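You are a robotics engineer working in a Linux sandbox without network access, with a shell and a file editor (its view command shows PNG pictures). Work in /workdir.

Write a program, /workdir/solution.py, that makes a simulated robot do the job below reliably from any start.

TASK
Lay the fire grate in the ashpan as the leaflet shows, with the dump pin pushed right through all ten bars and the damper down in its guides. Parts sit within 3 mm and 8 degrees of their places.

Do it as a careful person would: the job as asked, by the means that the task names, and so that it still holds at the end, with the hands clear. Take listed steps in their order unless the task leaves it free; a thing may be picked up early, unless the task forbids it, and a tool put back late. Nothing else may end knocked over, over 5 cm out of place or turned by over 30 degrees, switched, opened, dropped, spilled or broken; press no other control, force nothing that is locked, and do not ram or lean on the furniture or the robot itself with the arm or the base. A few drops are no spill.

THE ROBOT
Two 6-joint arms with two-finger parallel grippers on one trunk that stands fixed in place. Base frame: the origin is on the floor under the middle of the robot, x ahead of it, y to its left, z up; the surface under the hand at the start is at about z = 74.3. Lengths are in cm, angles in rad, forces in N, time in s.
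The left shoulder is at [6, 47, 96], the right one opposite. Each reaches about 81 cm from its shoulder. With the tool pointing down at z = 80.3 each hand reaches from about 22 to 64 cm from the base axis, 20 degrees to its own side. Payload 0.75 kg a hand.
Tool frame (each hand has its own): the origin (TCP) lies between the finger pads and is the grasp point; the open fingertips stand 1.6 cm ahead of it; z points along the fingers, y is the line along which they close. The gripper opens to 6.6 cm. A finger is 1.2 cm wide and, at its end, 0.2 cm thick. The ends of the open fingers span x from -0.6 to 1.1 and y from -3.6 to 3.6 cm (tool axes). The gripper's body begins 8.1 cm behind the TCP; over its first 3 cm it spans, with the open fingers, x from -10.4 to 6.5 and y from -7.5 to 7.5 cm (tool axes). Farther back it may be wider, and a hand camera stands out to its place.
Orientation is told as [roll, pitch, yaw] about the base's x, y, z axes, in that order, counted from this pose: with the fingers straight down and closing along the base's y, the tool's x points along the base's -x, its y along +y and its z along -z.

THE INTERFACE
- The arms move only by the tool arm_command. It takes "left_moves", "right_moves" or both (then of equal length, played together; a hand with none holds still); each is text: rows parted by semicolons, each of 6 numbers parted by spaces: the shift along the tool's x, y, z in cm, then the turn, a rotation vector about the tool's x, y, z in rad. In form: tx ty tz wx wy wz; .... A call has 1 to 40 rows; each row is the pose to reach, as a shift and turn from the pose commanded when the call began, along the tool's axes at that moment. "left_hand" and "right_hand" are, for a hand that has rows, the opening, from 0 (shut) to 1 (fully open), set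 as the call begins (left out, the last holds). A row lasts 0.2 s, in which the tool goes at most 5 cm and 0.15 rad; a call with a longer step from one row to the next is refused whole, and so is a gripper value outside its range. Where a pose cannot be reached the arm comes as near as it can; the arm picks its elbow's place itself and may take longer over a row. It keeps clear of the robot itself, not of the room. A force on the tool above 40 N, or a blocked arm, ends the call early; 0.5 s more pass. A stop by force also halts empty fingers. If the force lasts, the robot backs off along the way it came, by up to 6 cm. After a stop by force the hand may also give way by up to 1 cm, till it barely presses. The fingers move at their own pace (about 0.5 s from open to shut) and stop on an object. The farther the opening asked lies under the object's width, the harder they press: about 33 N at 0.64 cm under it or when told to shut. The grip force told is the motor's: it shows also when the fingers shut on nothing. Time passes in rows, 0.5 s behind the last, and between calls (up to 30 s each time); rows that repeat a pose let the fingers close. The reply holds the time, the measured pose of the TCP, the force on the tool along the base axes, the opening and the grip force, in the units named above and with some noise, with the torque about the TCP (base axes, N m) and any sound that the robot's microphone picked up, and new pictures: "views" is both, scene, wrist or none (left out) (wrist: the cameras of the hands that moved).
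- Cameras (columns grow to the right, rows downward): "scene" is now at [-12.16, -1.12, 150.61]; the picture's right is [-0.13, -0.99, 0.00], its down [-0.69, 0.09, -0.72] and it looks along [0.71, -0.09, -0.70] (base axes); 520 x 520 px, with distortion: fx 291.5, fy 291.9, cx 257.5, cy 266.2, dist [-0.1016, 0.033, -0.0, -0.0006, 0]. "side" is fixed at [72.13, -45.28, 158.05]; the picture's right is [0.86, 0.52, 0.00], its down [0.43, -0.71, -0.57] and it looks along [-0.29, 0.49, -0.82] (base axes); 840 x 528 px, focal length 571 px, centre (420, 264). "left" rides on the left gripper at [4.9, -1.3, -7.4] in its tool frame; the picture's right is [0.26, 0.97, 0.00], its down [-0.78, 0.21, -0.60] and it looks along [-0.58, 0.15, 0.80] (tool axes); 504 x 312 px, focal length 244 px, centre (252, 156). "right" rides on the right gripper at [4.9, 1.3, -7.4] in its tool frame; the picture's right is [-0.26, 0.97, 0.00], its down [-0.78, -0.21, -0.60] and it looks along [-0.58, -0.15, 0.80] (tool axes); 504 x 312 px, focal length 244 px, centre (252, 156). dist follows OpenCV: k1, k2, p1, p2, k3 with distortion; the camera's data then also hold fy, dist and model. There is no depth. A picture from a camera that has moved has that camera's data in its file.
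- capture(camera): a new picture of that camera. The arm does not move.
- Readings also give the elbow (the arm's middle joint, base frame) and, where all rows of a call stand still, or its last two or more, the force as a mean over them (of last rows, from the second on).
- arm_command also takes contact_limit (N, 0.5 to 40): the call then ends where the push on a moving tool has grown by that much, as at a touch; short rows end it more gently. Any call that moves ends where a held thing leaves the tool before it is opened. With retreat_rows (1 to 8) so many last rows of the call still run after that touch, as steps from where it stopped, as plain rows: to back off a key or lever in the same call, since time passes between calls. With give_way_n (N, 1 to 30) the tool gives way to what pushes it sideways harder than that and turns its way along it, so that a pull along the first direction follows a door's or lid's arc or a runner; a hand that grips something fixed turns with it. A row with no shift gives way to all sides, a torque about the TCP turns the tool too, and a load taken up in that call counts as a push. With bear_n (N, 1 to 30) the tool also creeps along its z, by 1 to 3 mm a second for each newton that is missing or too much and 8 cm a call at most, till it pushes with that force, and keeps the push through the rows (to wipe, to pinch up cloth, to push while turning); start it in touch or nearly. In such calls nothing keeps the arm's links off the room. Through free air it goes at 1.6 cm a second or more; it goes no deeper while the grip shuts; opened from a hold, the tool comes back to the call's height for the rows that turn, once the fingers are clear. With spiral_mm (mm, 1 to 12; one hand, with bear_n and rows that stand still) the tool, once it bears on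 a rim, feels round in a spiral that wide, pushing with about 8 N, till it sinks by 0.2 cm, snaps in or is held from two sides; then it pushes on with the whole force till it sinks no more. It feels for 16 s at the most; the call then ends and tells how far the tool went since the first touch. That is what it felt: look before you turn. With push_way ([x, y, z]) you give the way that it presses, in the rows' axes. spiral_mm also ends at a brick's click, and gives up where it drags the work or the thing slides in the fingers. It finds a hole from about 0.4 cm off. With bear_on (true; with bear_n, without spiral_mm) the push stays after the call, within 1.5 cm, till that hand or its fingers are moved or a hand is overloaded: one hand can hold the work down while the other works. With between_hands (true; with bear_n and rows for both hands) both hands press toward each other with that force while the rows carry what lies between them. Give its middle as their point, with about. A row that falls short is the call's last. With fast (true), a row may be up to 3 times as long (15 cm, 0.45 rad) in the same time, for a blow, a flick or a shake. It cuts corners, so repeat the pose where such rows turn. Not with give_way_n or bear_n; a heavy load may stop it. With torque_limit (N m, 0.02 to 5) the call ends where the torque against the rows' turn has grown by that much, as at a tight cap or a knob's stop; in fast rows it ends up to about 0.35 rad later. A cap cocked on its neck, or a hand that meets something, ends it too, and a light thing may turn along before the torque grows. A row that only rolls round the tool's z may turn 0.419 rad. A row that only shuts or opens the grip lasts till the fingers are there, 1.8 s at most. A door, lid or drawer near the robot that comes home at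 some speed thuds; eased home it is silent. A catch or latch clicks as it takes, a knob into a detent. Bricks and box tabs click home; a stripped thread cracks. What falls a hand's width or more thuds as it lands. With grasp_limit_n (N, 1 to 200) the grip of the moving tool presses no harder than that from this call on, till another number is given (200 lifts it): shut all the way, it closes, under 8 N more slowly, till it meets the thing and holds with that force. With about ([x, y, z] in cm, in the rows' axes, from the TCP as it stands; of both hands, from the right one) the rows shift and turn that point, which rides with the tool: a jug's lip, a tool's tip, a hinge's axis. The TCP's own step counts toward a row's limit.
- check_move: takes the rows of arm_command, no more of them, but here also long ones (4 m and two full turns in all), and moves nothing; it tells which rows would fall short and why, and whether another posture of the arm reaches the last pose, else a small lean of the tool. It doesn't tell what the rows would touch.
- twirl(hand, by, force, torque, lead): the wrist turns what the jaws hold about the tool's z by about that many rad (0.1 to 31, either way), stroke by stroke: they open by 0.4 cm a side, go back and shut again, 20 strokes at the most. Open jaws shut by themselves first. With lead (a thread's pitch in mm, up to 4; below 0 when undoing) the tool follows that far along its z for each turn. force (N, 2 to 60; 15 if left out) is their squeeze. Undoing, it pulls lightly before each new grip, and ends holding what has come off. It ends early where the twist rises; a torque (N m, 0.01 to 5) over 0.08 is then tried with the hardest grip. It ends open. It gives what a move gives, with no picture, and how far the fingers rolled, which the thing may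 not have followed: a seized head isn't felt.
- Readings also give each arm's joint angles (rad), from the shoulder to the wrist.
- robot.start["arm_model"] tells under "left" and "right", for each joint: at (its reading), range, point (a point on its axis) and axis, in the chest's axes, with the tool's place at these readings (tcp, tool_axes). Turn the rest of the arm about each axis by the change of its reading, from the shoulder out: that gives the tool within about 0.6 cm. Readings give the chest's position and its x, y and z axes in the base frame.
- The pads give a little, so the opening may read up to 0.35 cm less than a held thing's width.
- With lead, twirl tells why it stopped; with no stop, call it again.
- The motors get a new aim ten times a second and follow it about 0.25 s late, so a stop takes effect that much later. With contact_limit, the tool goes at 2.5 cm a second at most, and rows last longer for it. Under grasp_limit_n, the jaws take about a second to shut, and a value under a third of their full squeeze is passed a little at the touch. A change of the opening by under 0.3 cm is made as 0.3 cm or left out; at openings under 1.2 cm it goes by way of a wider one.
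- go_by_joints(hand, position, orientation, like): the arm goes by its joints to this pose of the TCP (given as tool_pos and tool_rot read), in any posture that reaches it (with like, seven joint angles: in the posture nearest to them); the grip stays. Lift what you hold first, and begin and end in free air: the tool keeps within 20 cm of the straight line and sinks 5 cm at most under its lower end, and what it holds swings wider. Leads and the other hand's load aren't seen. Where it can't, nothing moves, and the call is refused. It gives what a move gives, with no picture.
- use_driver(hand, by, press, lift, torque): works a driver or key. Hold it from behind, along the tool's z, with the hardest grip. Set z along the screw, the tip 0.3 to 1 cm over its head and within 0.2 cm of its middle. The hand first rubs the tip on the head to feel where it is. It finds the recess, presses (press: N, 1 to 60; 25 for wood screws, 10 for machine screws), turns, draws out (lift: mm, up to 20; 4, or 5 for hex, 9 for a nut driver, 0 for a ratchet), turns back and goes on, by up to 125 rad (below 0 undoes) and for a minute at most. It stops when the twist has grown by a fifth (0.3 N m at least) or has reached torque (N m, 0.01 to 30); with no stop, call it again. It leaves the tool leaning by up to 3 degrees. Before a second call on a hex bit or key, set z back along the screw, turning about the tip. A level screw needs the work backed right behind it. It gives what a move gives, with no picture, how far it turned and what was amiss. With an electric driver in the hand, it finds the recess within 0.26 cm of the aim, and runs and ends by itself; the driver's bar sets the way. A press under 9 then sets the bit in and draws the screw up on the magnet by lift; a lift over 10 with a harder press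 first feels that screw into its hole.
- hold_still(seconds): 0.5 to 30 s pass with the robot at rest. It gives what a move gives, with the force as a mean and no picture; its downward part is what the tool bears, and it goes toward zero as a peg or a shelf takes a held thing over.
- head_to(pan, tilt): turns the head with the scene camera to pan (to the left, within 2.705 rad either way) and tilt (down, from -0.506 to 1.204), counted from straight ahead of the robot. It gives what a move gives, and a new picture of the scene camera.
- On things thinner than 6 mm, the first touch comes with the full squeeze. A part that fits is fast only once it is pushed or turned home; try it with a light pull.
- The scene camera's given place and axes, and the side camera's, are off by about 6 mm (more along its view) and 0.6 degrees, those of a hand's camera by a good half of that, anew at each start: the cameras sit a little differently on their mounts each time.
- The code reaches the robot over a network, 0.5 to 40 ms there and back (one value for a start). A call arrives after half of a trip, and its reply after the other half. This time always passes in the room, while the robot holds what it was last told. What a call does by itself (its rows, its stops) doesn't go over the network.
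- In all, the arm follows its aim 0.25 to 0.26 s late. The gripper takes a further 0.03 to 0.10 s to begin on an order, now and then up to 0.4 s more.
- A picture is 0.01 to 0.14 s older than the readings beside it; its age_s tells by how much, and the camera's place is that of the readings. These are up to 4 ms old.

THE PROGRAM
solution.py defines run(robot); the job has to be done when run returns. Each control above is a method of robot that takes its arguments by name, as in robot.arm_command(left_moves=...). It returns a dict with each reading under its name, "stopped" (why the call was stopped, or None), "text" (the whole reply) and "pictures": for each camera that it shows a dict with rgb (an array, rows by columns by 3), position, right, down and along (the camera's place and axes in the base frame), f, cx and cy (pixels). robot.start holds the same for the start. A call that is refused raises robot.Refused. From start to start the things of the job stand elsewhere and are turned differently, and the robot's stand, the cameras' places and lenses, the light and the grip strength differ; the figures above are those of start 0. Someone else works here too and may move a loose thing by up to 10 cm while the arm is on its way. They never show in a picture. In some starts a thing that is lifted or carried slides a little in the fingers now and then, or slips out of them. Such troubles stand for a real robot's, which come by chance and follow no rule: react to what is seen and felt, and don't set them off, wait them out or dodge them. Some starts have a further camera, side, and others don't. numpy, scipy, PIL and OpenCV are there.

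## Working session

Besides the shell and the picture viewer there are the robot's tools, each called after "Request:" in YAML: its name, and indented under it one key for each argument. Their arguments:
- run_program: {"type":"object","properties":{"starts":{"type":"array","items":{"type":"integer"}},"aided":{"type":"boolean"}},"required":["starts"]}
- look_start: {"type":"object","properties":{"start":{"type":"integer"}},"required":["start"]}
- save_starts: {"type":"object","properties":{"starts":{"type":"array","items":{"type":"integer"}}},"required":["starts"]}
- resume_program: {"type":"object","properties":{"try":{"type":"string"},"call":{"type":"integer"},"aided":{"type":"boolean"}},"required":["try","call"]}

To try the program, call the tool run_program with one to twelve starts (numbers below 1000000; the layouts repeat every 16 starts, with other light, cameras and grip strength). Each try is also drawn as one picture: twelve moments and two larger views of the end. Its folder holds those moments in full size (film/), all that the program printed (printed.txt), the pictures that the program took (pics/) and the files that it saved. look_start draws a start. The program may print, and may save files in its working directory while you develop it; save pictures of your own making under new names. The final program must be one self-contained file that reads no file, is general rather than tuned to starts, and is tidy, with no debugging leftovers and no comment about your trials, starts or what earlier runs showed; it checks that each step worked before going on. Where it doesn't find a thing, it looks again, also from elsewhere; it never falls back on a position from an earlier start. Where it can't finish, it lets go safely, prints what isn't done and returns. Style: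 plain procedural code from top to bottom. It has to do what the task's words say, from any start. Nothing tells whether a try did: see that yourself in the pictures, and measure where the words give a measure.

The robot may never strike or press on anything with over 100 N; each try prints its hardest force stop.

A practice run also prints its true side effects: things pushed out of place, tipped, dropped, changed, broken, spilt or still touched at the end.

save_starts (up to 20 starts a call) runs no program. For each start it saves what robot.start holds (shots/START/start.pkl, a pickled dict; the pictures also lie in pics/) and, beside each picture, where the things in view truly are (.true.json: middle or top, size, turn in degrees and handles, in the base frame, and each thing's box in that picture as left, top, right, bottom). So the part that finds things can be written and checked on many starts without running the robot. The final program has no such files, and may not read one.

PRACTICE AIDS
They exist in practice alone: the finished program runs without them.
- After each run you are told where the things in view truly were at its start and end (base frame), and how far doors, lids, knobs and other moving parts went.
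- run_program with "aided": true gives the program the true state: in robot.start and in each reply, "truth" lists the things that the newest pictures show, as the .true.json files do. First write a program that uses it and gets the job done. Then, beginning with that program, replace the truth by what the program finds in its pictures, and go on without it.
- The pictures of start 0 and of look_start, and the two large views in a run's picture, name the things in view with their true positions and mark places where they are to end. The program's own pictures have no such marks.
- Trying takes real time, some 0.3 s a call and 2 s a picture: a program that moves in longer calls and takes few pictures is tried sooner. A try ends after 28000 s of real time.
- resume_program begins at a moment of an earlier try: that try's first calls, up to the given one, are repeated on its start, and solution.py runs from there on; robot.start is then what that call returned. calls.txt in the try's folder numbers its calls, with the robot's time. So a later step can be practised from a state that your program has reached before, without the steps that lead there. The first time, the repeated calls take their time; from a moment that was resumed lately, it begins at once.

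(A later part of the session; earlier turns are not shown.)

```bash
cd /workdir; cat src/g_grips.py
```

```text
# ---------------------------------------------------------------- grips and plans


def grips_across(closing, heading, points, leans, width, spare, cost, short=0.0):
    """Grips that close along one axis of a part, the fingertips at one of the points.

    The fingers come along heading, turned about the closing axis by one of the leans (degrees).
    Each point is its place and what that adds to the cost. Spare is the opening beyond the width,
    and short how far from the point the tips may come to rest on what the part lies on.
    """
    grips = []
    for (point, extra), lean, way in product(points, np.radians(leans), BOTH):
        along = turn(closing * lean) @ heading
        axes = np.c_[np.cross(closing * way, along), closing * way, along]
        grips.append(Record(tool=pose(point, axes) @ pose(-TIP), width=width, opening=width + spare,
                            least=width + min(spare, 0.8), short=short, rock=np.eye(4),
                            cost=cost + extra + 0.6 * lean ** 2))
    return grips


def varied(record, **changes):
    return Record(**{**vars(record), **changes})


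def rocked(grips, axis, foot, angles):
    """The grips, each coming at a slant. The closing fingers rock the part round on its foot."""
    sweeps = 4 * np.linalg.norm(foot) * np.abs(angles)
    return [varied(grip, rock=pose(foot) @ turned(axis * angle) @ pose(-foot), opening=grip.opening + sweep,
                   least=grip.least + sweep, cost=grip.cost + 2 + 4 * abs(angle))
            for grip, (angle, sweep) in product(grips, zip(angles, sweeps))]


def spots(axis, offsets, rest):
    return [(axis * offset + rest, 0.12 * offset ** 2) for offset in offsets]


LEANS = (-52, -45, -38, -30, -20, -10, 0, 10, 20, 30, 38, 45, 52)


def bar_grips():
    offsets = (-4.8, -4, -3, -2, -1, 0, 1, 2, 3, 4, 4.8)
    grips = grips_across(Y, -Z, spots(X, offsets, 0.25 * Z), LEANS, 0.8, 1.5, 0)
    grips += grips_across(Y, Z, spots(X, (-4, -2.5, 0, 2.5, 4), -0.1 * Z), LEANS[::2], 0.75, 1.5, 2)
    for side in BOTH:
        for depth, leans in ((0.4, (-10, 0, 10)), (0.2, (-38, -24, 24, 38))):
            grips += grips_across(Z, side * Y, spots(X, offsets[1::2], depth * side * Y), leans,
                                  2.4, 1.0, 2.8 - 2 * depth, 0.4)
    return grips


def bearer_grips():
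    teeth = np.array([-2, -1, 0, 1, 2]) * NOTCH_PITCH
    grips = grips_across(X, -Z, spots(Y, teeth, -0.5 * Z), LEANS, 0.6, 1.6, 0)
    grips += grips_across(X, Z, spots(Y, teeth[::2], -0.6 * Z), LEANS[::2], 0.6, 1.6, 2)
    for height, leans in ((0.9, LEANS[3:-3]), (1.05, LEANS[:3] + LEANS[-3:])):
        grips += grips_across(Y, -Z, spots(Y, teeth, height * Z), leans, 2 * NOTCH_PITCH + 0.7, 0.65, 2)
    for side in BOTH:
        for depth, leans in ((0.35, (-10, 0, 10)), (0.15, (-38, -24, 24, 38))):
            grips += grips_across(Z, side * X, spots(Y, teeth, depth * side * X), leans,
                                  3.8, 1.0, 2.8 - 2 * depth, 0.4)
    return grips


def pin_grips():
    grips = []
    for roll in np.arange(24) * np.pi / 12:
        closing, heading = turn(Y * roll) @ X, turn(Y * roll) @ -Z
        grips += grips_across(closing, heading, [(0.45 * heading - 10 * Y, 0)],
                              (10, 20, 30, 40), 1.6, 1.4, 0, 0.15)
        grips += grips_across(closing, heading, [(0.3 * heading - 3.5 * Y, 0)],
                              (-40, -20, 0, 20), 0.48, 1.5, 2, 0.15)
    return grips


def damper_grips():
    by_faces = grips_across(X, -Z, spots(Y, (-3, -1.8, 1.8, 3), 1.1 * Z), LEANS, 0.3, 1.7, 0.5)
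    grips = by_faces + grips_across(X, Z, spots(Y, (-2, 2), -1.0 * Z), LEANS[::2], 0.3, 1.7, 2)
    for roll in np.arange(24) * np.pi / 12:
        closing, heading = turn(X * roll) @ Y, turn(X * roll) @ -Z
        grips += grips_across(closing, heading, [(0.6 * Z - 1.4 * X + 0.7 * heading, 0)],
                              (0, -15, -30, -45, -58), 1.4, 1.5, 0)
        grips += grips_across(closing, X, [(0.6 * Z - 0.9 * X, 0)], (0,), 1.4, 1.5, 1)[:1]
    for side in BOTH:
        grips += grips_across(Z, side * X, spots(Y, (-4, -2, 0, 2, 4), 0.55 * side * X), LEANS[::2],
                              4.4, 1.2, 2)
    return grips + rocked(by_faces, Y, -2.2 * Z, (0.25, 0.4, 0.5))


def awkward_grips(kind):
    """Grips that only serve to get a fallen part out of a tight or far place."""
    angles, grips = (-0.7, -0.45, -0.25, 0.25, 0.45, 0.7), []
    for side in BOTH if kind == "bar" else ():
        grips += rocked(grips_across(Y, -side * Z, spots(X, (-3, 0, 3), 0.4 * side * Z), LEANS[::2],
                                     0.8, 1.0, 0, 0.2), X, -0.6 * side * Z, angles)
        grips += grips_across(Y, -side * Z, spots(X, (-3, 0, 3), 0.6 * side * Z), LEANS[2:-2], 0.8, 0.45, 3)
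    for side in BOTH if kind == "bearer" else ():
        teeth = np.arange(-3, 4) * NOTCH_PITCH
        grips += rocked(grips_across(X, -side * Z, spots(Y, teeth[1::2], 0.9 * side * Z), LEANS[::2],
                                     0.6, 1.0, 0, 0.2), Y, -1.5 * side * Z, angles)
        grips += grips_across(Y, side * X, spots(Y, teeth, 0.25 * side * X + 1.5 * Z), LEANS,
                              2 * NOTCH_PITCH + 0.7, 0.65, 3.5, 0.4)
    return grips


def possible(kind, grips):
    """The grips in which the open hand is clear of the part itself."""
    return [grip for grip in grips if grip.opening <= FULL_OPENING and gap(
        finger_bodies(grip.tool, grip.opening) + [(HANDS[side], grip.tool) for side in BOTH],
        [(SHAPES[kind], inverse(grip.rock))], 0.1) >= 0.1]


GRIPS = {kind: possible(kind, grips) for kind, grips in dict(
    bar=bar_grips(), bearer=bearer_grips(), pin=pin_grips(), damper=damper_grips()).items()}
AWKWARD_GRIPS = {kind: possible(kind, awkward_grips(kind)) for kind in GRIPS}

# The seats in the pan's frame, and where each kind of part hovers before it goes in.
SEATS = dict(bearer=[pose((x, 0, 4.07)) for x in (4, -4)],
             bar=[pose((0, side * (k + 0.5) * NOTCH_PITCH, 5.77)) for side in BOTH for k in range(5)],
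             pin=[pose((0, 0.2, 5.78))], damper=[pose((-6.97, 0, 2.7))])
HOVER = dict(bearer=5.0 * Z, bar=3.0 * Z, pin=-21.5 * Y, damper=4.6 * Z - 0.8 * X)
STANDOFF = 3.0  # how far back from a grip the fingers wait and look
RELEASE_SPARE = 0.55
HAND_OVER_COST = 4


def backed(tool, distance):
    return tool @ pose(-Z * distance)


def tool_on(job, thing, grip):
    """Where the tool has to stand to close on the part with this grip."""
    return place_of(job, thing) @ grip.rock @ grip.tool


def releases(kind):
    """The poses, in a seat's frame, in which a part may be let go, each with its cost."""
    if kind == "pin":
        return [(turned(Y * roll), 0) for roll in np.arange(24) * np.pi / 12]
    if kind == "damper":
        return [(pose(Z * 0.1), 0)]
    heights = (0.15,) if kind == "bearer" else (0.25, 0.55)
    rolls = (0,) if kind == "bearer" else (0, -0.13, 0.13)
    return [(pose(Z * height, turn(X * roll) @ turn(Z * yaw)), height + 15 * abs(roll))
            for height, roll, yaw in product(heights, rolls, (0, np.pi))]


def crowding(arm, tools, opening, around):
    """A cost for the lack of room round the hand at these poses: inf where it would touch."""
    fingers = gap([body for tool in tools for body in finger_bodies(tool, opening)], around, 0.35)
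    if fingers < 0.04:
        return np.inf
    hand = gap([(HANDS[arm.side], tool) for tool in tools], around, 1.5)
    return np.inf if hand < 0.4 else 5 * (0.35 - fingers) + 1.5 * (1.5 - hand)


def reach_cost(arm, tools):
    """The strain at the worst of the poses; inf if the wrist would have to flip between them."""
    joints = np.array([joints_for(arm, tool) for tool in tools])
    if np.abs(np.diff(joints, axis=0)).max() > 1.5:
        return np.inf
    return max(strain(arm, tool) for tool in tools)


def pick_choices(job, thing, grips):
    """The hands and grips that reach the part, with their costs. A held part has just its own."""
    if thing.on in job.arms:
        grip = varied(thing.on.grip, tool=inverse(in_hand(thing)))
        return [Record(arm=thing.on, grip=grip, cost=0, roll=thing.on.joints[5], crowding=0)]
    choices = []
    for arm, grip in product(job.arms, grips):
        tool = tool_on(job, thing, grip)
        if tool[2, 2] < -0.45:
            cost = reach_cost(arm, [tool, backed(tool, STANDOFF), raised(tool, 4)]) + grip.cost
            roll = joints_for(arm, tool)[5]
            cost += 0.15 * abs(roll) + sum(2 * (g is grip) + (g.width == grip.width) for g in thing.missed)
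            choices.append(Record(arm=arm, grip=grip, cost=cost, roll=roll, crowding=None))
    return [choice for choice in choices if choice.cost < np.inf]


def pick_crowding(job, thing, pick):
    """The cost of the lack of room for a pick. Where there is little, the hand opens less."""
    if pick.crowding is None:
        grip, tool = pick.grip, tool_on(job, thing, pick.grip)
        tools = [backed(tool, back) for back in (grip.short, 1, 2, STANDOFF)]
        pick.crowding, pick.opening = min(
            (crowding(pick.arm, tools, opening, obstacles(job, thing)) + extra, opening)
            for opening, extra in ((grip.opening, 0), (grip.least, 1)))
    return pick.crowding


def best_pick(job, thing):
    """The most upright of the easy ways to take the part, whatever is to follow, or None."""
    picks = pick_choices(job, thing, GRIPS[thing.kind] + AWKWARD_GRIPS[thing.kind])
    for pick in picks:
        pick.cost += 6 * (1 + tool_on(job, thing, pick.grip)[2, 2])
    return cheapest(picks, lambda pick: pick_crowding(job, thing, pick))


def way_in(job, kind, seat, release, grip):
    """The tool's poses from the hover to where it lets go."""
    frame = place_of(job, job.pan) @ seat
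    hover = pose(HOVER[kind], release[:3, :3])
    return [frame @ nudged(hover, between(hover, release) * share) @ grip.tool for share in (0, 0.5, 1)]


def put_choices(job, kind, seat, arm, grip):
    """The releases that the arm can reach with this grip, with their costs."""
    choices = []
    for release, cost in releases(kind):
        if (release @ grip.tool)[2, 2] < -0.5:
            tools = way_in(job, kind, seat, release, grip)
            cost += reach_cost(arm, tools + [backed(tools[-1], STANDOFF)]) + 0.3 * (1 + tools[-1][2, 2])
            choices.append(Record(arm=arm, grip=grip, release=release, cost=cost,
                                  roll=joints_for(arm, tools[-1])[5]))
    return [choice for choice in choices if choice.cost < np.inf]


def put_crowding(job, thing, seat, put):
    tools = way_in(job, thing.kind, seat, put.release, put.grip)
    return crowding(put.arm, tools + [backed(tools[-1], 1)], put.grip.width + RELEASE_SPARE,
                    obstacles(job, thing))


def meeting_cost(job, thing, plan):
    """Choose the pose in the air at which the part passes from one hand to the other."""
    giver, taker, given, taken = plan.pick.arm, plan.put.arm, plan.pick.grip, plan.put.grip
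    coming = [body for back in (0, 1.5, STANDOFF, 2 * STANDOFF)
              for body in hand_bodies(taker, backed(taken.tool, back), taken.opening)]
    apart = gap(hand_bodies(giver, given.tool, given.opening), coming, 2)
    if apart < 0.8:
        return np.inf
    up = -unit(given.tool[:3, 2] + taken.tool[:3, 2])
    left = unit(given.tool[:3, 2] - taken.tool[:3, 2]) * giver.side
    best = np.inf
    for yaw, pitch, roll in product((0, -0.5, 0.5), (-0.25, -0.6, 0.15), (0, -0.25, 0.25)):
        axes = turn(Z * yaw) @ turn(Y * pitch) @ turn(X * roll) @ np.array([np.cross(left, up), left, up])
        lowest = (thing.shape.dots @ axes[2]).min()
        place = pose((-4, -0.7 * job.board[1, 3], max(12, 9.5 - lowest)), axes)
        cost = 0.3 * (abs(yaw) + abs(roll)) + sum(
            reach_cost(arm, [backed(place @ grip.tool, back) for back in (0, 2 * STANDOFF)])
            + 4 * max(0, (place @ grip.tool)[2, 2] + 0.5) for arm, grip in ((giver, given), (taker, taken)))
        if cost < best:
            best, plan.meeting = cost, place
    return best + 1.5 * (2 - apart)


def cheapest(choices, extra_cost, most=40):
    """The choice whose cost and extra cost are least together. The extra is slow to reckon."""
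    best, feasible = None, 0
    for choice in sorted(choices, key=lambda c: c.cost):
        if choice.cost >= (best.cost if best else np.inf) or feasible >= most:
            break
        choice.cost += extra_cost(choice)
        feasible += choice.cost < np.inf
        if choice.cost < (best.cost if best else np.inf):
            best = choice
    return best


def put_options(job, thing, seat, arms):
    """The best way into the seat for each hand and grip that has one."""
    puts = [cheapest(put_choices(job, thing.kind, seat, arm, grip),
                     lambda put: put_crowding(job, thing, seat, put))
            for arm, grip in product(arms, GRIPS[thing.kind])]
    return [put for put in puts if put]


def plan_for(job, thing, seat):
    """The best way to bring the part to the seat, by one hand or from hand to hand, or None."""
    def crowded(plan):
        cost = pick_crowding(job, thing, plan.pick)
        return cost + put_crowding(job, thing, seat, plan.put) if cost < np.inf else cost

    picks = pick_choices(job, thing, GRIPS[thing.kind])
    direct = cheapest([Record(pick=pick, put=put, cost=pick.cost + put.cost + 0.3 * abs(pick.roll - put.roll))
                       for pick in picks
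                       for put in put_choices(job, thing.kind, seat, pick.arm, pick.grip)], crowded)
    if direct and direct.cost < HAND_OVER_COST + 3:
        return direct
    picks = [pick for pick in picks if pick_crowding(job, thing, pick) < np.inf]
    puts = put_options(job, thing, seat, [arm for arm in job.arms
                                          if any(pick.arm is not arm for pick in picks)])
    pairs = [Record(pick=pick, put=put,
                    cost=pick.cost + pick.crowding + put.cost + put.grip.cost + HAND_OVER_COST)
             for pick in picks for put in puts if put.arm is not pick.arm
             and -0.65 < pick.grip.tool[:3, 2] @ put.grip.tool[:3, 2] < 0.55]
    handed = cheapest(pairs, lambda plan: meeting_cost(job, thing, plan))
    return min(filter(None, (direct, handed)), key=lambda plan: plan.cost, default=None)


def slides_of(job, thing):
    """For each clear way along the ground, the distance after which the part is best to take."""
    place, around, slides = place_of(job, thing), obstacles(job, thing), []
    length = unit(place[:3, thing.shape.half.argmax()] * (1, 1, 0))
    for way in (length, -length, np.cross(Z, length), np.cross(length, Z)):
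        best = Record(cost=np.inf)
        for distance in np.arange(1.5, 15.1, 1.5):
            moved = pose(way * distance) @ place
            if gap([(thing.shape, raised(moved, 0.4))], around, 0) < -0.15 or moved[0, 3] < -17:
                break
            set_place(job, thing, moved, None, ON_THE_BOARD)
            pick = best_pick(job, thing)
            if pick and pick.cost + 0.1 * distance < best.cost:
                best = Record(way=way, distance=distance, cost=pick.cost + 0.1 * distance)
        slides += [best] * bool(best.cost < np.inf)
    set_place(job, thing, place, None, spread(0.08, 0.015))
    return slides


def push_for(job, thing):
    """How shut fingers can best push a part that no grip reaches to where one does, or None."""
    def crowded(push):
        along = [pose(push.shift * share) @ push.tool for share in np.linspace(0, 1, 9)]
        return (crowding(push.arm, [backed(push.tool, back) for back in (0, 1.5, STANDOFF)], 0, obstacles(job))
                + crowding(push.arm, along, 0, obstacles(job, thing)))

    dots, pushes = apply(place_of(job, thing), thing.shape.dots), []
    middle = place_of(job, thing)[:3, 3]
    leans = (-0.45, -0.25, 0, 0.25, 0.45)
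    for slide, arm, quarter, pitch, roll in product(slides_of(job, thing), job.arms, range(4), leans, leans):
        tip = middle + slide.way * (((dots - middle) @ slide.way).min() - 1.3)
        tip[2] = dots[:, 2].min() + 0.5
        axes = turn(Z * (np.arctan2(slide.way[1], slide.way[0]) + quarter * np.pi / 2))
        tool = pose(tip, axes @ turn((roll, pitch, 0)) @ FINGERS_DOWN) @ pose(-TIP)
        shift = slide.way * (slide.distance + 1)
        cost = reach_cost(arm, [backed(tool, STANDOFF), tool, pose(shift) @ tool]) + pitch ** 2 + roll ** 2
        pushes.append(Record(arm=arm, tool=tool, shift=shift, cost=cost + slide.cost))
    return cheapest(pushes, crowded)
```

```bash
cd /workdir; cat src/h_skills.py
```

```text
# ---------------------------------------------------------------- handling

ON_THE_BOARD = spread((0.3, 0.3, 0.05), (0.01, 0.01, 0.03))
SLIPPED = spread((0.6, 0.03, 0.6), (0.08, 0.25, 0.03))


def spot(job, eyes, thing, doubt, shaded=False):
    """Look for a part near where it should be, once more with this much more doubt if need be.
    False, and the part counts as lost, if the pictures show that it isn't there. In the hand's
    shade less of its outline has to show."""
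    views, errors, covariance = [snap(job, arm) for arm in eyes], job.errors.copy(), job.covariance
    for more, needed in [(0, SEEN), (1, SEEN + 0.1)] + [(0, SEEN - 0.15)] * shaded:
        job.errors[:], job.covariance = errors, covariance.copy()
        loosen(job, thing, more * doubt)
        absorb(job, views)
        if thing.shown < 20 or thing.share >= needed:
            return True
    thing.lost = True
    return False


def gripping(arm):
    return max(arm.grip.width - 0.45, 0.08) < arm.opening < arm.grip.width + 0.3


def holding(job, eyes, thing):
    """Whether the part is still in its hand, and the arm free. Measures its place there anew."""
    return gripping(thing.on) and not thing.on.halted and spot(job, eyes, thing, SLIPPED)


def grasp(job, thing, arm, grip, opening):
    """Close the hand on a part that lies or is held out. If that fails, the hand backs off."""
    def goal(back):
        return backed(tool_on(job, thing, grip), back)

    def fail():
        set_opening(job, arm, opening)
        glide(job, arm, backed(tool_pose(arm), STANDOFF))
        thing.missed.append(grip)
        return False

    offered, around = thing.on in job.arms, obstacles(job, thing)
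    rest = 0.1 * sum(gap(finger_bodies(goal(back), opening), around, 0) < 0
                     for back in np.arange(0.1, grip.short + 0.01, 0.1))
    backs = [2 * STANDOFF] * offered + [STANDOFF, 1.4, rest]
    if not travel(job, arm, goal(backs[0]), opening):
        thing.missed.append(grip)
        return False
    for back in backs[1:]:
        if not spot(job, [arm], thing, SLIPPED if offered else ON_THE_BOARD, not offered):
            return fail()
        glide(job, arm, goal(back))
        settle(job, arm, goal(back) @ pose(TIP), pose(TIP),
               (0.12 + 0.1 * back, 0.12 + grip.short / 3, 0.12 + 0.2 * back + grip.short / 3,
                0.03, 0.05, 0.02))
    if arm.halted and np.linalg.norm(miss(arm, goal(rest))[:3]) > 0.4:
        return fail()
    arm.halted = False
    set_opening(job, arm, 0)
    arm.grip = grip
    if not gripping(arm):
        thing.lost = True
        return fail()
    pinched = pose(apply(grip.tool, TIP))
    ideal = inverse(grip.tool) @ pinched
    found = inverse(tool_pose(arm)) @ tool_on(job, thing, grip) @ ideal
    held = nudged(ideal, between(ideal, found) * (1, 0, 1, 0, 1, 0)) @ inverse(pinched)
    set_place(job, thing, tool_pose(arm) @ held, arm, spread((0.12, 0.03, 0.12), (0.02, 0.04, 0.01)))
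    return True


def lift(job, thing):
    arm, place = thing.on, place_of(job, thing)
    height = next((height for height in (4, 6, 8)
                   if gap([(thing.shape, raised(place, height))], obstacles(job), 1.2) >= 1.2), 10)
    glide(job, arm, raised(tool_pose(arm), height), 0.6)
    loosen(job, thing, CARRIED)
    return holding(job, [arm], thing)


def carry(job, thing, goal):
    return travel(job, thing.on, goal @ inverse(in_hand(thing)))


def steer(job, thing, goal, tolerance=None, point=(0, 0, 0)):
    """Bring the held part straight to the goal, and a point of it within the tolerances, if any."""
    arm, held = thing.on, in_hand(thing)
    if glide(job, arm, goal @ inverse(held)) and tolerance is not None:
        settle(job, arm, goal @ pose(point), held @ pose(point), tolerance)


def let_go(job, thing, place, on):
    """Open the hand a little and back it off. The part is then expected at this place."""
    arm = thing.on
    set_opening(job, arm, max(arm.opening + 0.2 + RELEASE_SPARE, 1.3))
    set_place(job, thing, place, on, spread(0.12, 0.02))
    glide(job, arm, backed(tool_pose(arm), STANDOFF), 0.6)


def hand_over(job, thing, plan):
    giver, taker, grip = plan.pick.arm, plan.put.arm, plan.put.grip
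    park(job, taker)
    if not (carry(job, thing, plan.meeting) and holding(job, [giver], thing)
            and grasp(job, thing, taker, grip, grip.opening)):
        return False
    set_opening(job, giver, giver.grip.opening)
    glide(job, giver, backed(tool_pose(giver), 2 * STANDOFF), 0.6)
    loosen(job, thing, CARRIED)
    return holding(job, [giver, taker], thing)


def resting_axes(job, thing):
    """Ways to lay a held part down, each with its cost: on a face, or else much as it is held."""
    axes, along = place_of(job, thing)[:3, :3], thing.shape.half.argmax()
    length = axes[:, along]
    as_held = turn(-Z * np.arctan2(length[1], length[0])) @ axes
    level = turn(Y * np.arcsin(length[2])) @ as_held
    faces = [turn(X * quarter * np.pi / 2) @ np.roll(np.eye(3), -along, 0) for quarter in range(4)]
    return [(turn(Z * eighth * np.pi / 4) @ lean, cost + 0.5 * np.abs(lean[2]) @ thing.shape.half)
            for lean, cost in [*((face, 0) for face in faces), (level, 1.5), (as_held, 4)]
            for eighth in range(8)]


def regrip_cost(place, puts, around):
    """What it costs to take a part from this place with a grip that can put it in."""
    picks = [Record(put=put, tool=place @ put.grip.tool, cost=put.cost + put.grip.cost) for put in puts]
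    for pick in picks:
        pick.cost += strain(pick.put.arm, pick.tool) if pick.tool[2, 2] < -0.6 else np.inf
    best = cheapest(picks, lambda pick: crowding(pick.put.arm, [pick.tool], pick.put.grip.opening, around), 3)
    return min(best.cost if best else np.inf, HAND_OVER_COST + 3)


def set_down(job, thing, seat=None):
    """Lay a held part on a free patch of the board, if possible so that one hand can then take it
    to the seat. There it has to be found anew."""
    def awkward(choice):
        room = gap([(thing.shape, raised(choice.place, 0.7))], around, 0.9)
        if room < 0.2:
            return np.inf
        tools = [backed(choice.place @ tool, back) for back in (0, STANDOFF)]
        cost = 4 * (0.9 - room) + crowding(arm, tools, arm.opening + 1, around)
        return cost + regrip_cost(choice.place, puts, around) if cost < np.inf else cost

    arm, tool, around = thing.on, inverse(in_hand(thing)), obstacles(job)
    puts = [] if seat is None else put_options(job, thing, seat, job.arms)
    choices = []
    for (axes, cost), x, y, up in product(resting_axes(job, thing), (-12.5, -10, 0, 9.5),
                                          range(-20, 21, 5), (0.2, 0.6)):
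        place = pose((x, y, up - (thing.shape.dots @ axes[2]).min()), axes)
        if (place @ tool)[2, 2] < -0.45 and (np.abs(apply(place, thing.shape.dots)[:, :2]) < (15, 26)).all():
            cost += reach_cost(arm, [place @ tool, raised(place @ tool, 5)]) + 3 * up
            choices.append(Record(place=place, cost=cost + 0.1 * np.linalg.norm(place[:2, 3])))
    best = cheapest(choices, awkward, 150)
    if best is None or not carry(job, thing, raised(best.place, 4)):
        return False
    steer(job, thing, best.place)
    let_go(job, thing, place_of(job, thing), None)
    thing.lost = True
    return True


def push_free(job, thing, push):
    """Push a part along the ground with the shut fingers. It then has to be found anew."""
    arm, tool = push.arm, push.tool
    if not travel(job, arm, backed(tool, 2 * STANDOFF), FULL_OPENING):
        return False
    for back in (STANDOFF, 1, 0):
        absorb(job, [snap(job, arm)])
        glide(job, arm, backed(tool, back), opening=0.1)
        settle(job, arm, backed(tool, back) @ pose(TIP), pose(TIP), (0.2, 0.2, 0.15 + 0.2 * back, 1, 1, 1))
    for share in (1 / 3, 2 / 3, 1):
        glide(job, arm, pose(push.shift * share) @ tool, 0.4)
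    set_place(job, thing, pose(push.shift - unit(push.shift)) @ place_of(job, thing), None, ON_THE_BOARD)
    thing.lost = True
    return glide(job, arm, backed(pose(-0.5 * unit(push.shift)) @ tool_pose(arm), 2 * STANDOFF))


def post_watcher(job, arm, target, wish, tools):
    """Bring the free hand's camera to watch the other at work. Gives the cameras to use."""
    watcher = other(job, arm)
    around = obstacles(job) + [body for tool in [*tools, tool_pose(arm)]
                               for body in laden_bodies(job, arm, joints_for(arm, tool))]
    for distance in (27, 32, 38):
        post = vantage(job, watcher, apply(place_of(job, job.pan), target), wish, distance, around, 3.5)
        if post is not None:
            there = np.abs(miss(watcher, post)).max() < 0.5 and watcher.opening > 6
            if there or travel(job, watcher, post, FULL_OPENING):
                return [watcher, arm]
    park(job, watcher)
    return [arm]


def line_up(job, eyes, thing, goal, tolerance, point=(0, 0, 0)):
    """Look and steer in turn until a point of the held part stands at the goal. False if it slipped."""
    for _ in range(3):
        if not holding(job, eyes, thing) or job.pan.credit < DISCREDITED:
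            return False
        lack = between(place_of(job, thing) @ pose(point), goal() @ pose(point))
        if np.all(np.abs(lack) < 1.5 * np.array(tolerance)):
            break
        steer(job, thing, goal(), tolerance, point)
    return True


# Where a part hovers over its seat, where it is aimed, within what tolerances, and how far from
# the front the other hand watches.
STATIONS = dict(bearer=(5.0 * Z, 3.3 * Z, (0.07, 0.15, 0.2, 0.025, 0.04, 0.01), 0.55),
                bar=(3.2 * Z, 1.9 * Z, (0.15, 0.1, 0.2, 0.04, 0.025, 0.02), 0.1))


def lower_in(job, thing, seat, release):
    """Set a held bearer or bar down into its notches."""
    def goal(shift):
        return place_of(job, job.pan) @ seat @ pose(shift, release[:3, :3])

    def height():
        return between(goal(release[:3, 3]), place_of(job, thing))[2]

    arm, (hover, aim, tolerance, ahead) = thing.on, STATIONS[thing.kind]
    tools = [goal(shift) @ inverse(in_hand(thing)) for shift in (hover + 3 * Z, 0 * Z)]
    if not carry(job, thing, goal(hover)):
        return False
    eyes = post_watcher(job, arm, (seat[0, 3], 0, 5.5), (ahead, -0.8 * arm.side, -0.6), tools)
    for _ in range(3):
        if not line_up(job, eyes, thing, lambda: goal(aim), tolerance):
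            return False
        trail = arm.trail
        steer(job, thing, goal(release[:3, 3]))
        for limit in (1.5, 1.0, 0.6):
            if 0.15 < height() < limit:
                steer(job, thing, goal(release[:3, 3]))
        if not holding(job, eyes, thing):
            return False
        if height() < 0.5:
            seated = place_of(job, job.pan) @ seat @ turned(Z * turn_of(release[:3, :3])[2])
            let_go(job, thing, seated, job.pan)
            return spot(job, eyes, thing, spread(0.5, 0.1))
        arm.trail = trail
        glide(job, arm, raised(tool_pose(arm), hover[2] - height() - release[2, 3]))
        loosen(job, thing, CARRIED)
    return False


def slide_damper(job, thing, seat, release):
    """Slide the held damper down its guides. It goes in tipped: the low corner feels its way down
    the pan's wall, which leads it behind the lip, and across to its guide, which centres the rest."""
    def corner(side):
        return np.array([0, 6 * side, -2.2])

    def goal(ahead, outward, height, tip):
        frame = pose(corner(side) + (ahead, outward * side, height), turn((-tip * side, -0.03, 0)))
        return place_of(job, job.pan) @ seat @ frame @ pose(-corner(side))

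    def heights():
        here = inverse(place_of(job, job.pan) @ seat) @ place_of(job, thing)
        return apply(here, [corner(side), corner(-side)])[:, 2] + 2.2

    def feel(*stops):
        for stop in stops:
            steer(job, thing, goal(*stop))
            arm.trail = trail
        loosen(job, thing, spread(0.08, 0.025))
        return holding(job, eyes, thing)

    arm, side = thing.on, thing.on.side
    tools = [goal(-1, 0, height, 0) @ inverse(in_hand(thing)) for height in (8, 0)]
    if not carry(job, thing, goal(-1, -0.3, 4.7, 0.1)):
        return False
    eyes = post_watcher(job, arm, (seat[0, 3], 0, 5.5), (0.35, -0.8 * arm.side, -0.6), tools)
    for _ in range(4):
        if not line_up(job, eyes, thing, lambda: goal(-0.35, -0.3, 4.4, 0.1),
                       (0.15, 0.12, 0.2, 0.02, 0.03, 0.008), corner(side)):
            return False
        trail = arm.trail
        if not feel((0.22, -0.3, 4.3, 0.1), (0.2, -0.3, 2.7, 0.1)):
            return False
        if heights()[0] < 3.2 and not feel((0.15, 0.3, 2.7, 0.1), (0.12, 0.25, 2.3, 0.02)):
            return False
        if heights().max() < 3.1 and not feel((0.03, 0, 1.2, 0), (0, 0, 0, 0)):
            return False
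        if heights().max() < 0.9:
            let_go(job, thing, place_of(job, job.pan) @ seat, job.pan)
            return spot(job, eyes, thing, spread(0.5, 0.1))
        glide(job, arm, raised(tool_pose(arm), 4.7 - heights().min()))
        arm.trail, side = trail, -side
        loosen(job, thing, CARRIED)
    return False


PIN_POINT = 10.9 * Y
PIN_ENTRY = -9.0 * Y  # the first hole, from the pin's seat


def threaded(job, thing, seat):
    """Whether the pin's point has entered the hole in the pan's wall."""
    here = inverse(place_of(job, job.pan) @ seat) @ place_of(job, thing)
    hole = apply(inverse(here), PIN_ENTRY)
    return thing.kind == "pin" and here[1, 1] > 0.9 and np.hypot(*hole[::2]) < 0.6 and hole[1] < 10.9


def push_pin(job, thing, seat, release):
    """Push the held pin through the pan's walls and the bars until its knob meets the wall.
    Where it catches, it is drawn back a little and tried with its point led another way."""
    def goal(short, wiggle=0 * Y):
        return (place_of(job, job.pan) @ seat @ pose(PIN_ENTRY, turn(wiggle))
                @ pose(-PIN_ENTRY - Y * short, release[:3, :3]))

    def lack():
        return between(place_of(job, thing), goal(0))[:3] @ goal(0)[:3, 1]

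    def watched():
        if not threaded(job, thing, seat):
            return holding(job, eyes, thing)
        absorb(job, [snap(job, eye) for eye in eyes])
        return gripping(arm) and not arm.halted

    arm, begun = thing.on, threaded(job, thing, seat)
    if begun:
        axes = goal(0)[:3, :3].T @ place_of(job, thing)[:3, :3]
        release = release @ turned(Y * np.arctan2(axes[0, 2], axes[2, 2]))
    elif not carry(job, thing, goal(22)):
        return False
    eyes = post_watcher(job, arm, (0, -11, 6), (0.8, -0.3, -0.4),
                        [goal(short) @ inverse(in_hand(thing)) for short in (22, 10, 0)])
    for short in () if begun else (21.3, 20.6, 20.6):
        if not holding(job, eyes, thing) or job.pan.credit < DISCREDITED:
            return False
        steer(job, thing, goal(short), (0.08, 0.2, 0.08, 0.012, 1, 0.012), PIN_POINT)
    stalls, wiggle, home = 0, 0 * Y, False
    while not home and watched():
        before, trail = lack(), arm.trail
        stride = 1.5 if before > 18 else 2.2
        short = max(before - stride, 0.9) if before > 1.8 else -0.3 - 0.1 * thing.failures
        steer(job, thing, goal(short, wiggle))
        home = short < 0 and lack() < 0.6
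        if home:
            relax(job, arm, trail)
        elif lack() > (before + short) / 2:
            stalls, arm.trail = stalls + 1, trail
            wiggle = 0.02 * (X * np.cos(2.4 * stalls) + Z * np.sin(2.4 * stalls))
            steer(job, thing, goal(lack() + 0.8, wiggle) if stalls < 8 else goal(22))
            loosen(job, thing, CARRIED)
            loosen(job, job.pan, PUSHED / 4)
            if stalls == 8:
                return False
    if not threaded(job, thing, seat):
        return False
    let_go(job, thing, goal(0) if home else place_of(job, thing), job.pan)
    if home:
        set_place(job, thing, goal(0), job.pan, spread((0.04, 0.4, 0.04), 0.003))
    look_at(job, arm, apply(place_of(job, thing), -PIN_POINT), (0.6, 0, -0.8), 17)
    return spot(job, eyes, thing, spread((0.1, 1, 0.3), 0.05))
```

```bash
cd /workdir; cat src/z_run.py; cat devtail.py
```

```text
# ---------------------------------------------------------------- the job


def survey(job, arm, distance):
    """Look at the hand's half of the board from several sides. That shows the arm's errors, and
    which parts aren't in their holders."""
    side = arm.side
    views = [look_at(job, arm, target, wish, distance + more, UNKNOWN_ROOM, 3.0) for target, wish, more in (
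        ((-5, -14 * side, 1), (0.6, 0, -0.8), 6), ((-11, -10 * side, 1), (-0.1, 0.6 * side, -0.8), 0),
        ((0, -4 * side, 3), (0.2, 0.7 * side, -0.7), 0), ((7, -16 * side, 1), (0.7, 0, -0.7), 1),
        ((-3, -20 * side, 1), (0.4, 0.4 * side, -0.8), -1))]
    views = [view for view in views if view]
    if len(views) < 3 or not any(calibrate_mount(job, arm, views) > 0.85 for _ in range(3)):
        return False
    now, doubt = arm.joints, job.covariance.copy()
    for last_round in (False, False, True):
        job.covariance, counts = doubt.copy(), 0
        for view in views:
            arm.joints = view.joints
            fade_rest(job, arm, np.ones(6))
            absorb(job, [view])
            counts += np.array([(t.shown, t.shown * t.share) for t in job.things])
        for thing, (shown, met) in zip(job.things, counts):
            thing.credit = 0
            if last_round and thing.pose[1, 3] * side < 3 and shown > 40 and met < 0.62 * shown:
                thing.lost = True
    arm.joints = now
    _say(arm.name, " ".join(f"{t.name.split()[1]}:{met / max(shown, 1):.2f}/{shown:.0f}" for t, (shown, met) in zip(job.things, counts)))
    return sum(view.taken for view in views) >= 3


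def set_up(job):
    """Find the board, and survey it with both hands' cameras."""
    for pan, tilt in ((0, 0.9), (0.25, 0.75), (-0.25, 1.05)):
        board = find_board(job.robot.head_to(pan=pan, tilt=tilt)["pictures"]["scene"])
        if board is not None:
            break
    else:
        return False
    place_kit(job, board)
    for arm in job.arms:
        reset_command(job, arm)
    for arm in job.arms:
        follow(job, arm, joint_path(arm, [arm.joints, parked(arm)]), FULL_OPENING)
    for arm in job.arms:
        free_arm(job, arm)
        if not (survey(job, arm, 24) or free_arm(job, arm) or survey(job, arm, 28)):
            return False
        park(job, arm)
    return True


def free_arm(job, arm):
    """Raise a hand clear that was stopped or still holds a part, and know its command again."""
    if arm.halted or load_of(job, arm) and tool_pose(arm)[2, 3] < 14:
        arm.halted = False
        glide(job, arm, raised(tool_pose(arm), 5))
        arm.halted = False
    if arm.adrift and (load_of(job, arm) is None and park(job, arm) or tool_pose(arm)[2, 3] > 13):
        reset_command(job, arm)


def seat_of(job, thing):
    """The number of the seat that the part lies in, or None."""
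    if thing.lost or thing.on in job.arms:
        return None
    for number, seat in enumerate(SEATS[thing.kind]):
        here = inverse(place_of(job, job.pan) @ seat) @ place_of(job, thing)
        alike = dict(pin=here[1, 1], damper=min(here[1, 1], here[2, 2])).get(
            thing.kind, min(abs(here[1, 1]), here[2, 2]))
        if np.linalg.norm(here[:3, 3]) < 0.27 and alike > np.cos(0.125):
            return number
    return None


def open_seats(job):
    """The seats that are still empty, in the leaflet's order, each with its kind of part."""
    taken = {(thing.kind, seat_of(job, thing)) for thing in job.things[1:]}
    return [(kind, seat) for kind, seats in SEATS.items() for number, seat in enumerate(seats)
            if (kind, number) not in taken]


def take_stock(job):
    """Free the arms, and search for the parts that slipped or are no longer where they were."""
    for arm in job.arms:
        load = load_of(job, arm)
        if load and not gripping(arm):
            set_place(job, load, place_of(job, load), None, ON_THE_BOARD)
            load.lost = True
        free_arm(job, arm)
    covered = any(thing.kind == "bar" and thing.on is job.pan for thing in job.things)
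    for thing in job.things:
        if thing.on is job.pan and (job.pan.lost or covered and thing.kind == "bearer"):
            thing.credit = 0
        thing.lost |= bool(thing.credit < DISCREDITED)
    for thing in job.things:
        if thing.lost and not thing.missing:
            mark(job, "search", thing.name)
            found = search(job, thing)
            thing.missing = not found and thing.on not in job.arms
            print("search", thing.name, found, between(np.eye(4), place_of(job, thing)), [(round(f.score), f.shown, round(float(f.gap), 2)) for f in sorted(job.fits, key=lambda f: -f.score)[:4]])
            if not found and thing.on in job.arms:
                set_down(job, thing)
            if found and thing is not job.pan and seat_of(job, thing) is not None:
                set_place(job, thing, place_of(job, thing), job.pan, spread(0.05, 0.01))


def choose_part(job, kind, seat):
    """The part to lay in this seat, and the plan for it. One that is held or lies on the pan
    goes first; then those on the seat's side of the board."""
    def in_the_way(thing):
        dots = apply(inverse(place_of(job, job.pan)) @ place_of(job, thing), thing.shape.dots)
        return thing.on in job.arms or (np.abs(dots[:, :2]) < (6.7, 9)).all(1).any()

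    near = Y * 12 * np.sign(seat[1, 3] or job.board[1, 3])
    loose = [t for t in job.things if t.kind == kind and not t.lost and seat_of(job, t) is None]
    loose.sort(key=lambda t: (t.on not in job.arms, not in_the_way(t),
                              np.linalg.norm(place_of(job, t)[:3, 3] - near) + 4 * t.failures))
    best = None, None
    for thing in loose:
        plan = plan_for(job, thing, seat)
        if plan and (best[1] is None or plan.cost < best[1].cost - 1):
            best = thing, plan
        if thing.on in job.arms or best[1] and (best[1].cost < 6 or in_the_way(best[0])):
            break
    return best


def lay(job, thing, seat, plan):
    """Carry out a plan, checking every step."""
    if thing.on not in job.arms:
        pick, begun = plan.pick, threaded(job, thing, seat)
        if other(job, pick.arm).opening < 6:
            park(job, other(job, pick.arm))
        if not (grasp(job, thing, pick.arm, pick.grip, pick.opening) and (begun or lift(job, thing))):
            return False
        mark(job, thing.name, "lifted")
        revised = plan_for(job, thing, seat)
        if revised and (revised.put.arm is pick.arm or plan.put.arm is not pick.arm):
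            plan = revised
    if plan.put.arm is not thing.on and not hand_over(job, thing, plan):
        return False
    put_in = dict(pin=push_pin, damper=slide_damper).get(thing.kind, lower_in)
    return put_in(job, thing, seat, plan.put.release) and seat_of(job, thing) is not None


def rescue(job, kind):
    """With no plan for any part of a kind, pick one up to lay it down better, or push one to where
    it can be picked up. Failing that, search for all of them again."""
    loose = [t for t in job.things if t.kind == kind and seat_of(job, t) is None]
    for thing in sorted((t for t in loose if not t.lost), key=lambda t: t.failures):
        thing.failures += 1
        pick = best_pick(job, thing)
        if pick:
            return grasp(job, thing, pick.arm, pick.grip, pick.opening) and lift(job, thing)
        push = push_for(job, thing)
        if push:
            return push_free(job, thing, push)
    for thing in loose:
        thing.lost, thing.missing = True, False
    return False


def assemble(job):
    """Fill the seats in order until a last look round shows them all filled, or too much fails."""
    failures, inspected = 0, False
    while failures < 20:
        take_stock(job)
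        mark(job, "stock")
        if job.pan.lost:
            return
        if not open_seats(job):
            if inspected:
                return
            for y in (-6, 6):
                views_round(job, apply(place_of(job, job.pan), (-2, y, 5)), 24, 2)
            inspected = True
            continue
        kind, seat = open_seats(job)[0]
        thing, plan = choose_part(job, kind, seat)
        held = next((t for t in job.things if t.on in job.arms), None)
        inspected = False
        if held and (held is not thing or held.failures % 3 == 2):
            held.failures += 1
            failures += 1 if set_down(job, held, seat if held.kind == kind else None) else 4
            print("set down", held.name)
        elif plan is None:
            print("no plan", kind)
            failures += 1 if rescue(job, kind) else 4
        else:
            ok = lay(job, thing, seat, plan)
            (_say if ok else print)(thing.name, ok, round(plan.cost, 1), plan.pick.arm.name[0] + plan.put.arm.name[0], between(seat, in_hand(thing))[:3].round(2) if thing.on is job.pan else "")
            if not ok:
                failures, thing.failures = failures + 1, thing.failures + 1


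def wind_up(job):
    """Put down whatever is still held, take the hands away, and tell how the job stands."""
    for arm in job.arms:
        free_arm(job, arm)
        load = load_of(job, arm)
        if load and not set_down(job, load):
            drop = gap([(load.shape, place_of(job, load))], obstacles(job), 20)
            steer(job, load, raised(place_of(job, load), -drop))
            let_go(job, load, place_of(job, load), None)
    for arm in job.arms:
        free_arm(job, arm)
        park(job, arm)
    missing = [kind for kind, _ in open_seats(job)]
    if missing:
        print("Not done, still to be put in:",
              ", ".join(f"{kind} x {missing.count(kind)}" for kind in SEATS if kind in missing))
    else:
        print("The grate is laid, the pin pushed through and the damper down.")


def run(robot):
    job = new_job(robot)
    if not set_up(job):
        print("Not done: the kit's board could not be made out, so nothing was laid.")
        return
    assemble(job)
    wind_up(job)




# ---- development wrapper
import pickle, time, traceback, inspect, base64, zlib
np.set_printoptions(precision=3, suppress=True, linewidth=220)
RESUME = None
_D = Record(log=[], trace=[], snaps={}, job=None, truth=[], kit=None, n=-1, views=[], moves=[], t0=time.process_time(), last=None, limit=1500, stress=0, stress_p=dict(bearer=0.3, bar=0.15, pin=0.3, damper=0.25))
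def _freeze(job):
    def ref(o): return None if o is None else o.name
    skip = ('errors', 'shape', 'on', 'holds')
    return dict(errors=job.errors.copy(), covariance=job.covariance.astype(np.float32),
                rest={k: v for k, v in vars(job).items() if k in ('board', 'clutter')}, drift=job.board_drift[:48, :48].astype(np.float32) if hasattr(job, 'board_drift') else None,
                arms=[pickle.loads(pickle.dumps({k: v for k, v in vars(a).items() if k not in skip})) for a in job.arms],
                things=[dict(pickle.loads(pickle.dumps({k: v for k, v in vars(t).items() if k not in skip})), on=ref(t.on)) for t in job.things])
def _thaw(state, robot=None):
    job = Record(robot=robot, dice=np.random.default_rng(0), errors=state['errors'].copy(), covariance=state['covariance'].astype(float) + 1e-10 * np.eye(len(state['errors'])), **state['rest'])
    job.arms = [Record(**a) for a in pickle.loads(pickle.dumps(state['arms']))]; job.things = [Record(**t) for t in pickle.loads(pickle.dumps(state['things']))]
    named = {o.name: o for o in job.arms + job.things}
    for o in job.arms + job.things: o.errors = job.errors[o.slot]
    for t in job.things: t.shape, t.on = SHAPES[t.kind], named.get(t.on)
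    job.pan = job.things[0]; job.board_drift = 0 * job.covariance
    if state.get('drift') is not None: job.board_drift[:48, :48] = state['drift']
    for a in job.arms: vars(a).setdefault('halted', False)
    for t in job.things: vars(t).setdefault('credit', 0); vars(t).setdefault('failures', 0); vars(t).setdefault('missing', False); vars(t).setdefault('missed', [])
    return job
def _stack():
    f = inspect.currentframe(); out = []
    while f:
        n = f.f_code.co_name
        if f.f_globals is globals() and n[0] not in '_<' and n not in ('run', 'send', 'snap', 'look', 'follow', 'call'): out.append(n)
        f = f.f_back
    return '/'.join(out[::-1][-3:])
def _say(*a): _D.trace.append(' '.join(map(str, (_D.n,) + a)))
def _tru(t, p):
    if _D.kit is None or not _D.truth: return ''
    name = {'bar': 'fire bar', 'bearer': 'notched bearer', 'pin': 'dump pin', 'damper': 'damper', 'pan': 'ashpan'}[t.kind]
    c = apply(p, t.shape.middle if t.kind in ('pan', 'damper') else np.zeros(3))
    C = [np.array(x['centre']) - _D.kit - c for x in _D.truth if x['name'] == name]
    return 'truth-est %s' % min(C, key=np.linalg.norm).round(2) if C else ''
def _wrap(robot):
    def method(name):
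        def call(**kw):
            _D.n += 1
            if _D.n > _D.limit: raise SystemExit
            try:
                r = getattr(robot, name)(**kw)
            except robot.Refused as e:
                _D.log.append(dict(name=name, kw=kw, refused=str(e))); _say('REFUSED', name, str(e)); raise
            small = dict(r); small['pictures'] = {c: dict(p, rgb=cv2.imencode('.png', p['rgb'])[1]) for c, p in r.get('pictures', {}).items()}
            _D.log.append(dict(name=name, kw=kw, r=small)); _D.last = r
            if r.get('truth'): _D.truth = r['truth']
            if r.get('stopped') or r.get('sound'): _say('EVENT', name, r.get('stopped'), r.get('sound'))
            return r
        return call
    B = [x for x in robot.start.get('truth', []) if x['name'] == 'grate kit board']
    if B: _D.kit = np.r_[B[0]['centre'][:2], 75.5]
    return Record(start=robot.start, Refused=robot.Refused, **{n: method(n) for n in ('arm_command', 'capture', 'head_to', 'go_by_joints', 'hold_still', 'check_move')})
def _patch():
    G = globals(); _nj, _fo, _so, _sn, _ab = new_job, follow, set_opening, snap, absorb
    def _new_job(robot): _D.job = _nj(robot); return _D.job
    def _follow(job, arm, path, *a, **k):
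        j0, c0 = arm.joints, arm.command
        load = load_of(job, arm); where = _stack()
        if _D.stress and load and len(path) > 3 and (where.endswith('lift/glide') or where.startswith('carry')) and _D.rng.random() < _D.stress_p.get(load.kind, 0):
            _D.stress -= 1; n = _D.rng.integers(len(path) * 2 // 3, len(path) + 1) if 'lift' in where else _D.rng.integers(1, len(path))
            _fo(job, arm, path[:n]); _so(job, arm, arm.opening + 1.2); _so(job, arm, 0); arm.halted = True
            print('STRESS', load.name, where, place_of(job, load)[:3, 3]); _say('STRESS', load.name); return False
        ok = _fo(job, arm, path, *a, **k); r = _D.last
        if not len(path): return ok
        _D.moves.append(dict(arm=arm.name, j0=j0, c0=c0, j1=arm.joints, c1=arm.command, path=np.array(path), ok=ok, load=getattr(load_of(job, arm), 'kind', None), where=_stack()))
        _say(arm.name[0], _stack(), len(path), 'tip', apply(tool_pose(arm), TIP).round(2), 'miss', miss(arm, tool_pose(arm, path[-1]))[:3].round(2), ((path[-1] - arm.joints) * 1e3).round().astype(int), 'o', arm.opening, 't', r['t'], '' if ok else ('STOP', [v for k, v in r.items() if 'reach' in k]))
        return ok
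    def _set_opening(job, arm, o, *a, **k):
        ok = _so(job, arm, o, *a, **k)
        _say(arm.name[0], _stack(), 'open', round(o, 2), '->', arm.opening, 'force', _D.last[arm.name + '_finger_force'])
        return ok
    def _snap(job, arm, *a):
        v = _sn(job, arm, *a); v.n = _D.n; return v
    def _absorb(job, views):
        state = _freeze(job); B = [tool_pose(v.arm) for v in views]; P = [place_of(job, t) for t in job.things]; H = {t.name: in_hand(t) for t in job.things if t.on in job.arms}
        res = _ab(job, views); first = len(_D.views)
        for view in views:
            _D.views.append(dict(n=view.n, at=_D.n, arm=view.arm.name, state=state, group=list(range(first, first + len(views))), pixels=view.marks.pixels.astype(np.float32), met=view.met))
        _say(''.join(v.arm.name[0] for v in views), _stack(), 'LOOK', views[0].n, '#%d' % first, '' if all(v.taken for v in views) else 'NOT TAKEN', *[miss(v.arm, b)[:3].round(2) * -1 for v, b in zip(views, B)],
             ' '.join('%s%s:%d/%d' % ('!' if t.share < SEEN else '', t.name.split()[1], t.share * 100, t.shown) for t in job.things if t.shown >= 20))
        for t, old in zip(job.things, P):
            p = place_of(job, t)
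            if t.name in H: _say('      held', t.name, 'at', between(np.eye(4), p), 'change', between(H[t.name], in_hand(t)), _tru(t, p))
            elif not t.lost and np.linalg.norm(between(old, p) * (1, 1, 1, 6, 6, 6)) > 0.08 and t.shown >= 20: _say('      moved', t.name, 'to', between(np.eye(4), p), _tru(t, p))
        return res
    G.update(new_job=_new_job, follow=_follow, set_opening=_set_opening, snap=_snap, absorb=_absorb)
def mark(job, *text):
    _D.snaps[_D.n] = _freeze(job); _say('MARK', *text, 'cpu', round(time.process_time() - _D.t0))
_run = run
def run(robot):
    _patch(); _D.rng = np.random.default_rng(int(abs(robot.start['left_tool_pos'][0]) * 100))
    try:
        if RESUME:
            _D.n, state, _D.kit = pickle.loads(zlib.decompress(base64.b64decode(RESUME))); _D.log = [None] * (_D.n + 1)
            kit = _D.kit; w = _wrap(robot); _D.kit = kit; _D.job = _thaw(state, w); _D.last = robot.start; resumed(_D.job)
        else:
            _run(_wrap(robot))
    except (Exception, SystemExit):
        print(traceback.format_exc())
    if _D.job: mark(_D.job, 'end')
    open('trace.txt', 'w').write('\n'.join(_D.trace) + '\n')
    pickle.dump(dict(start=robot.start, log=_D.log, views=_D.views, snaps=_D.snaps, kit=_D.kit, moves=_D.moves), open('log.pkl', 'wb'))
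```

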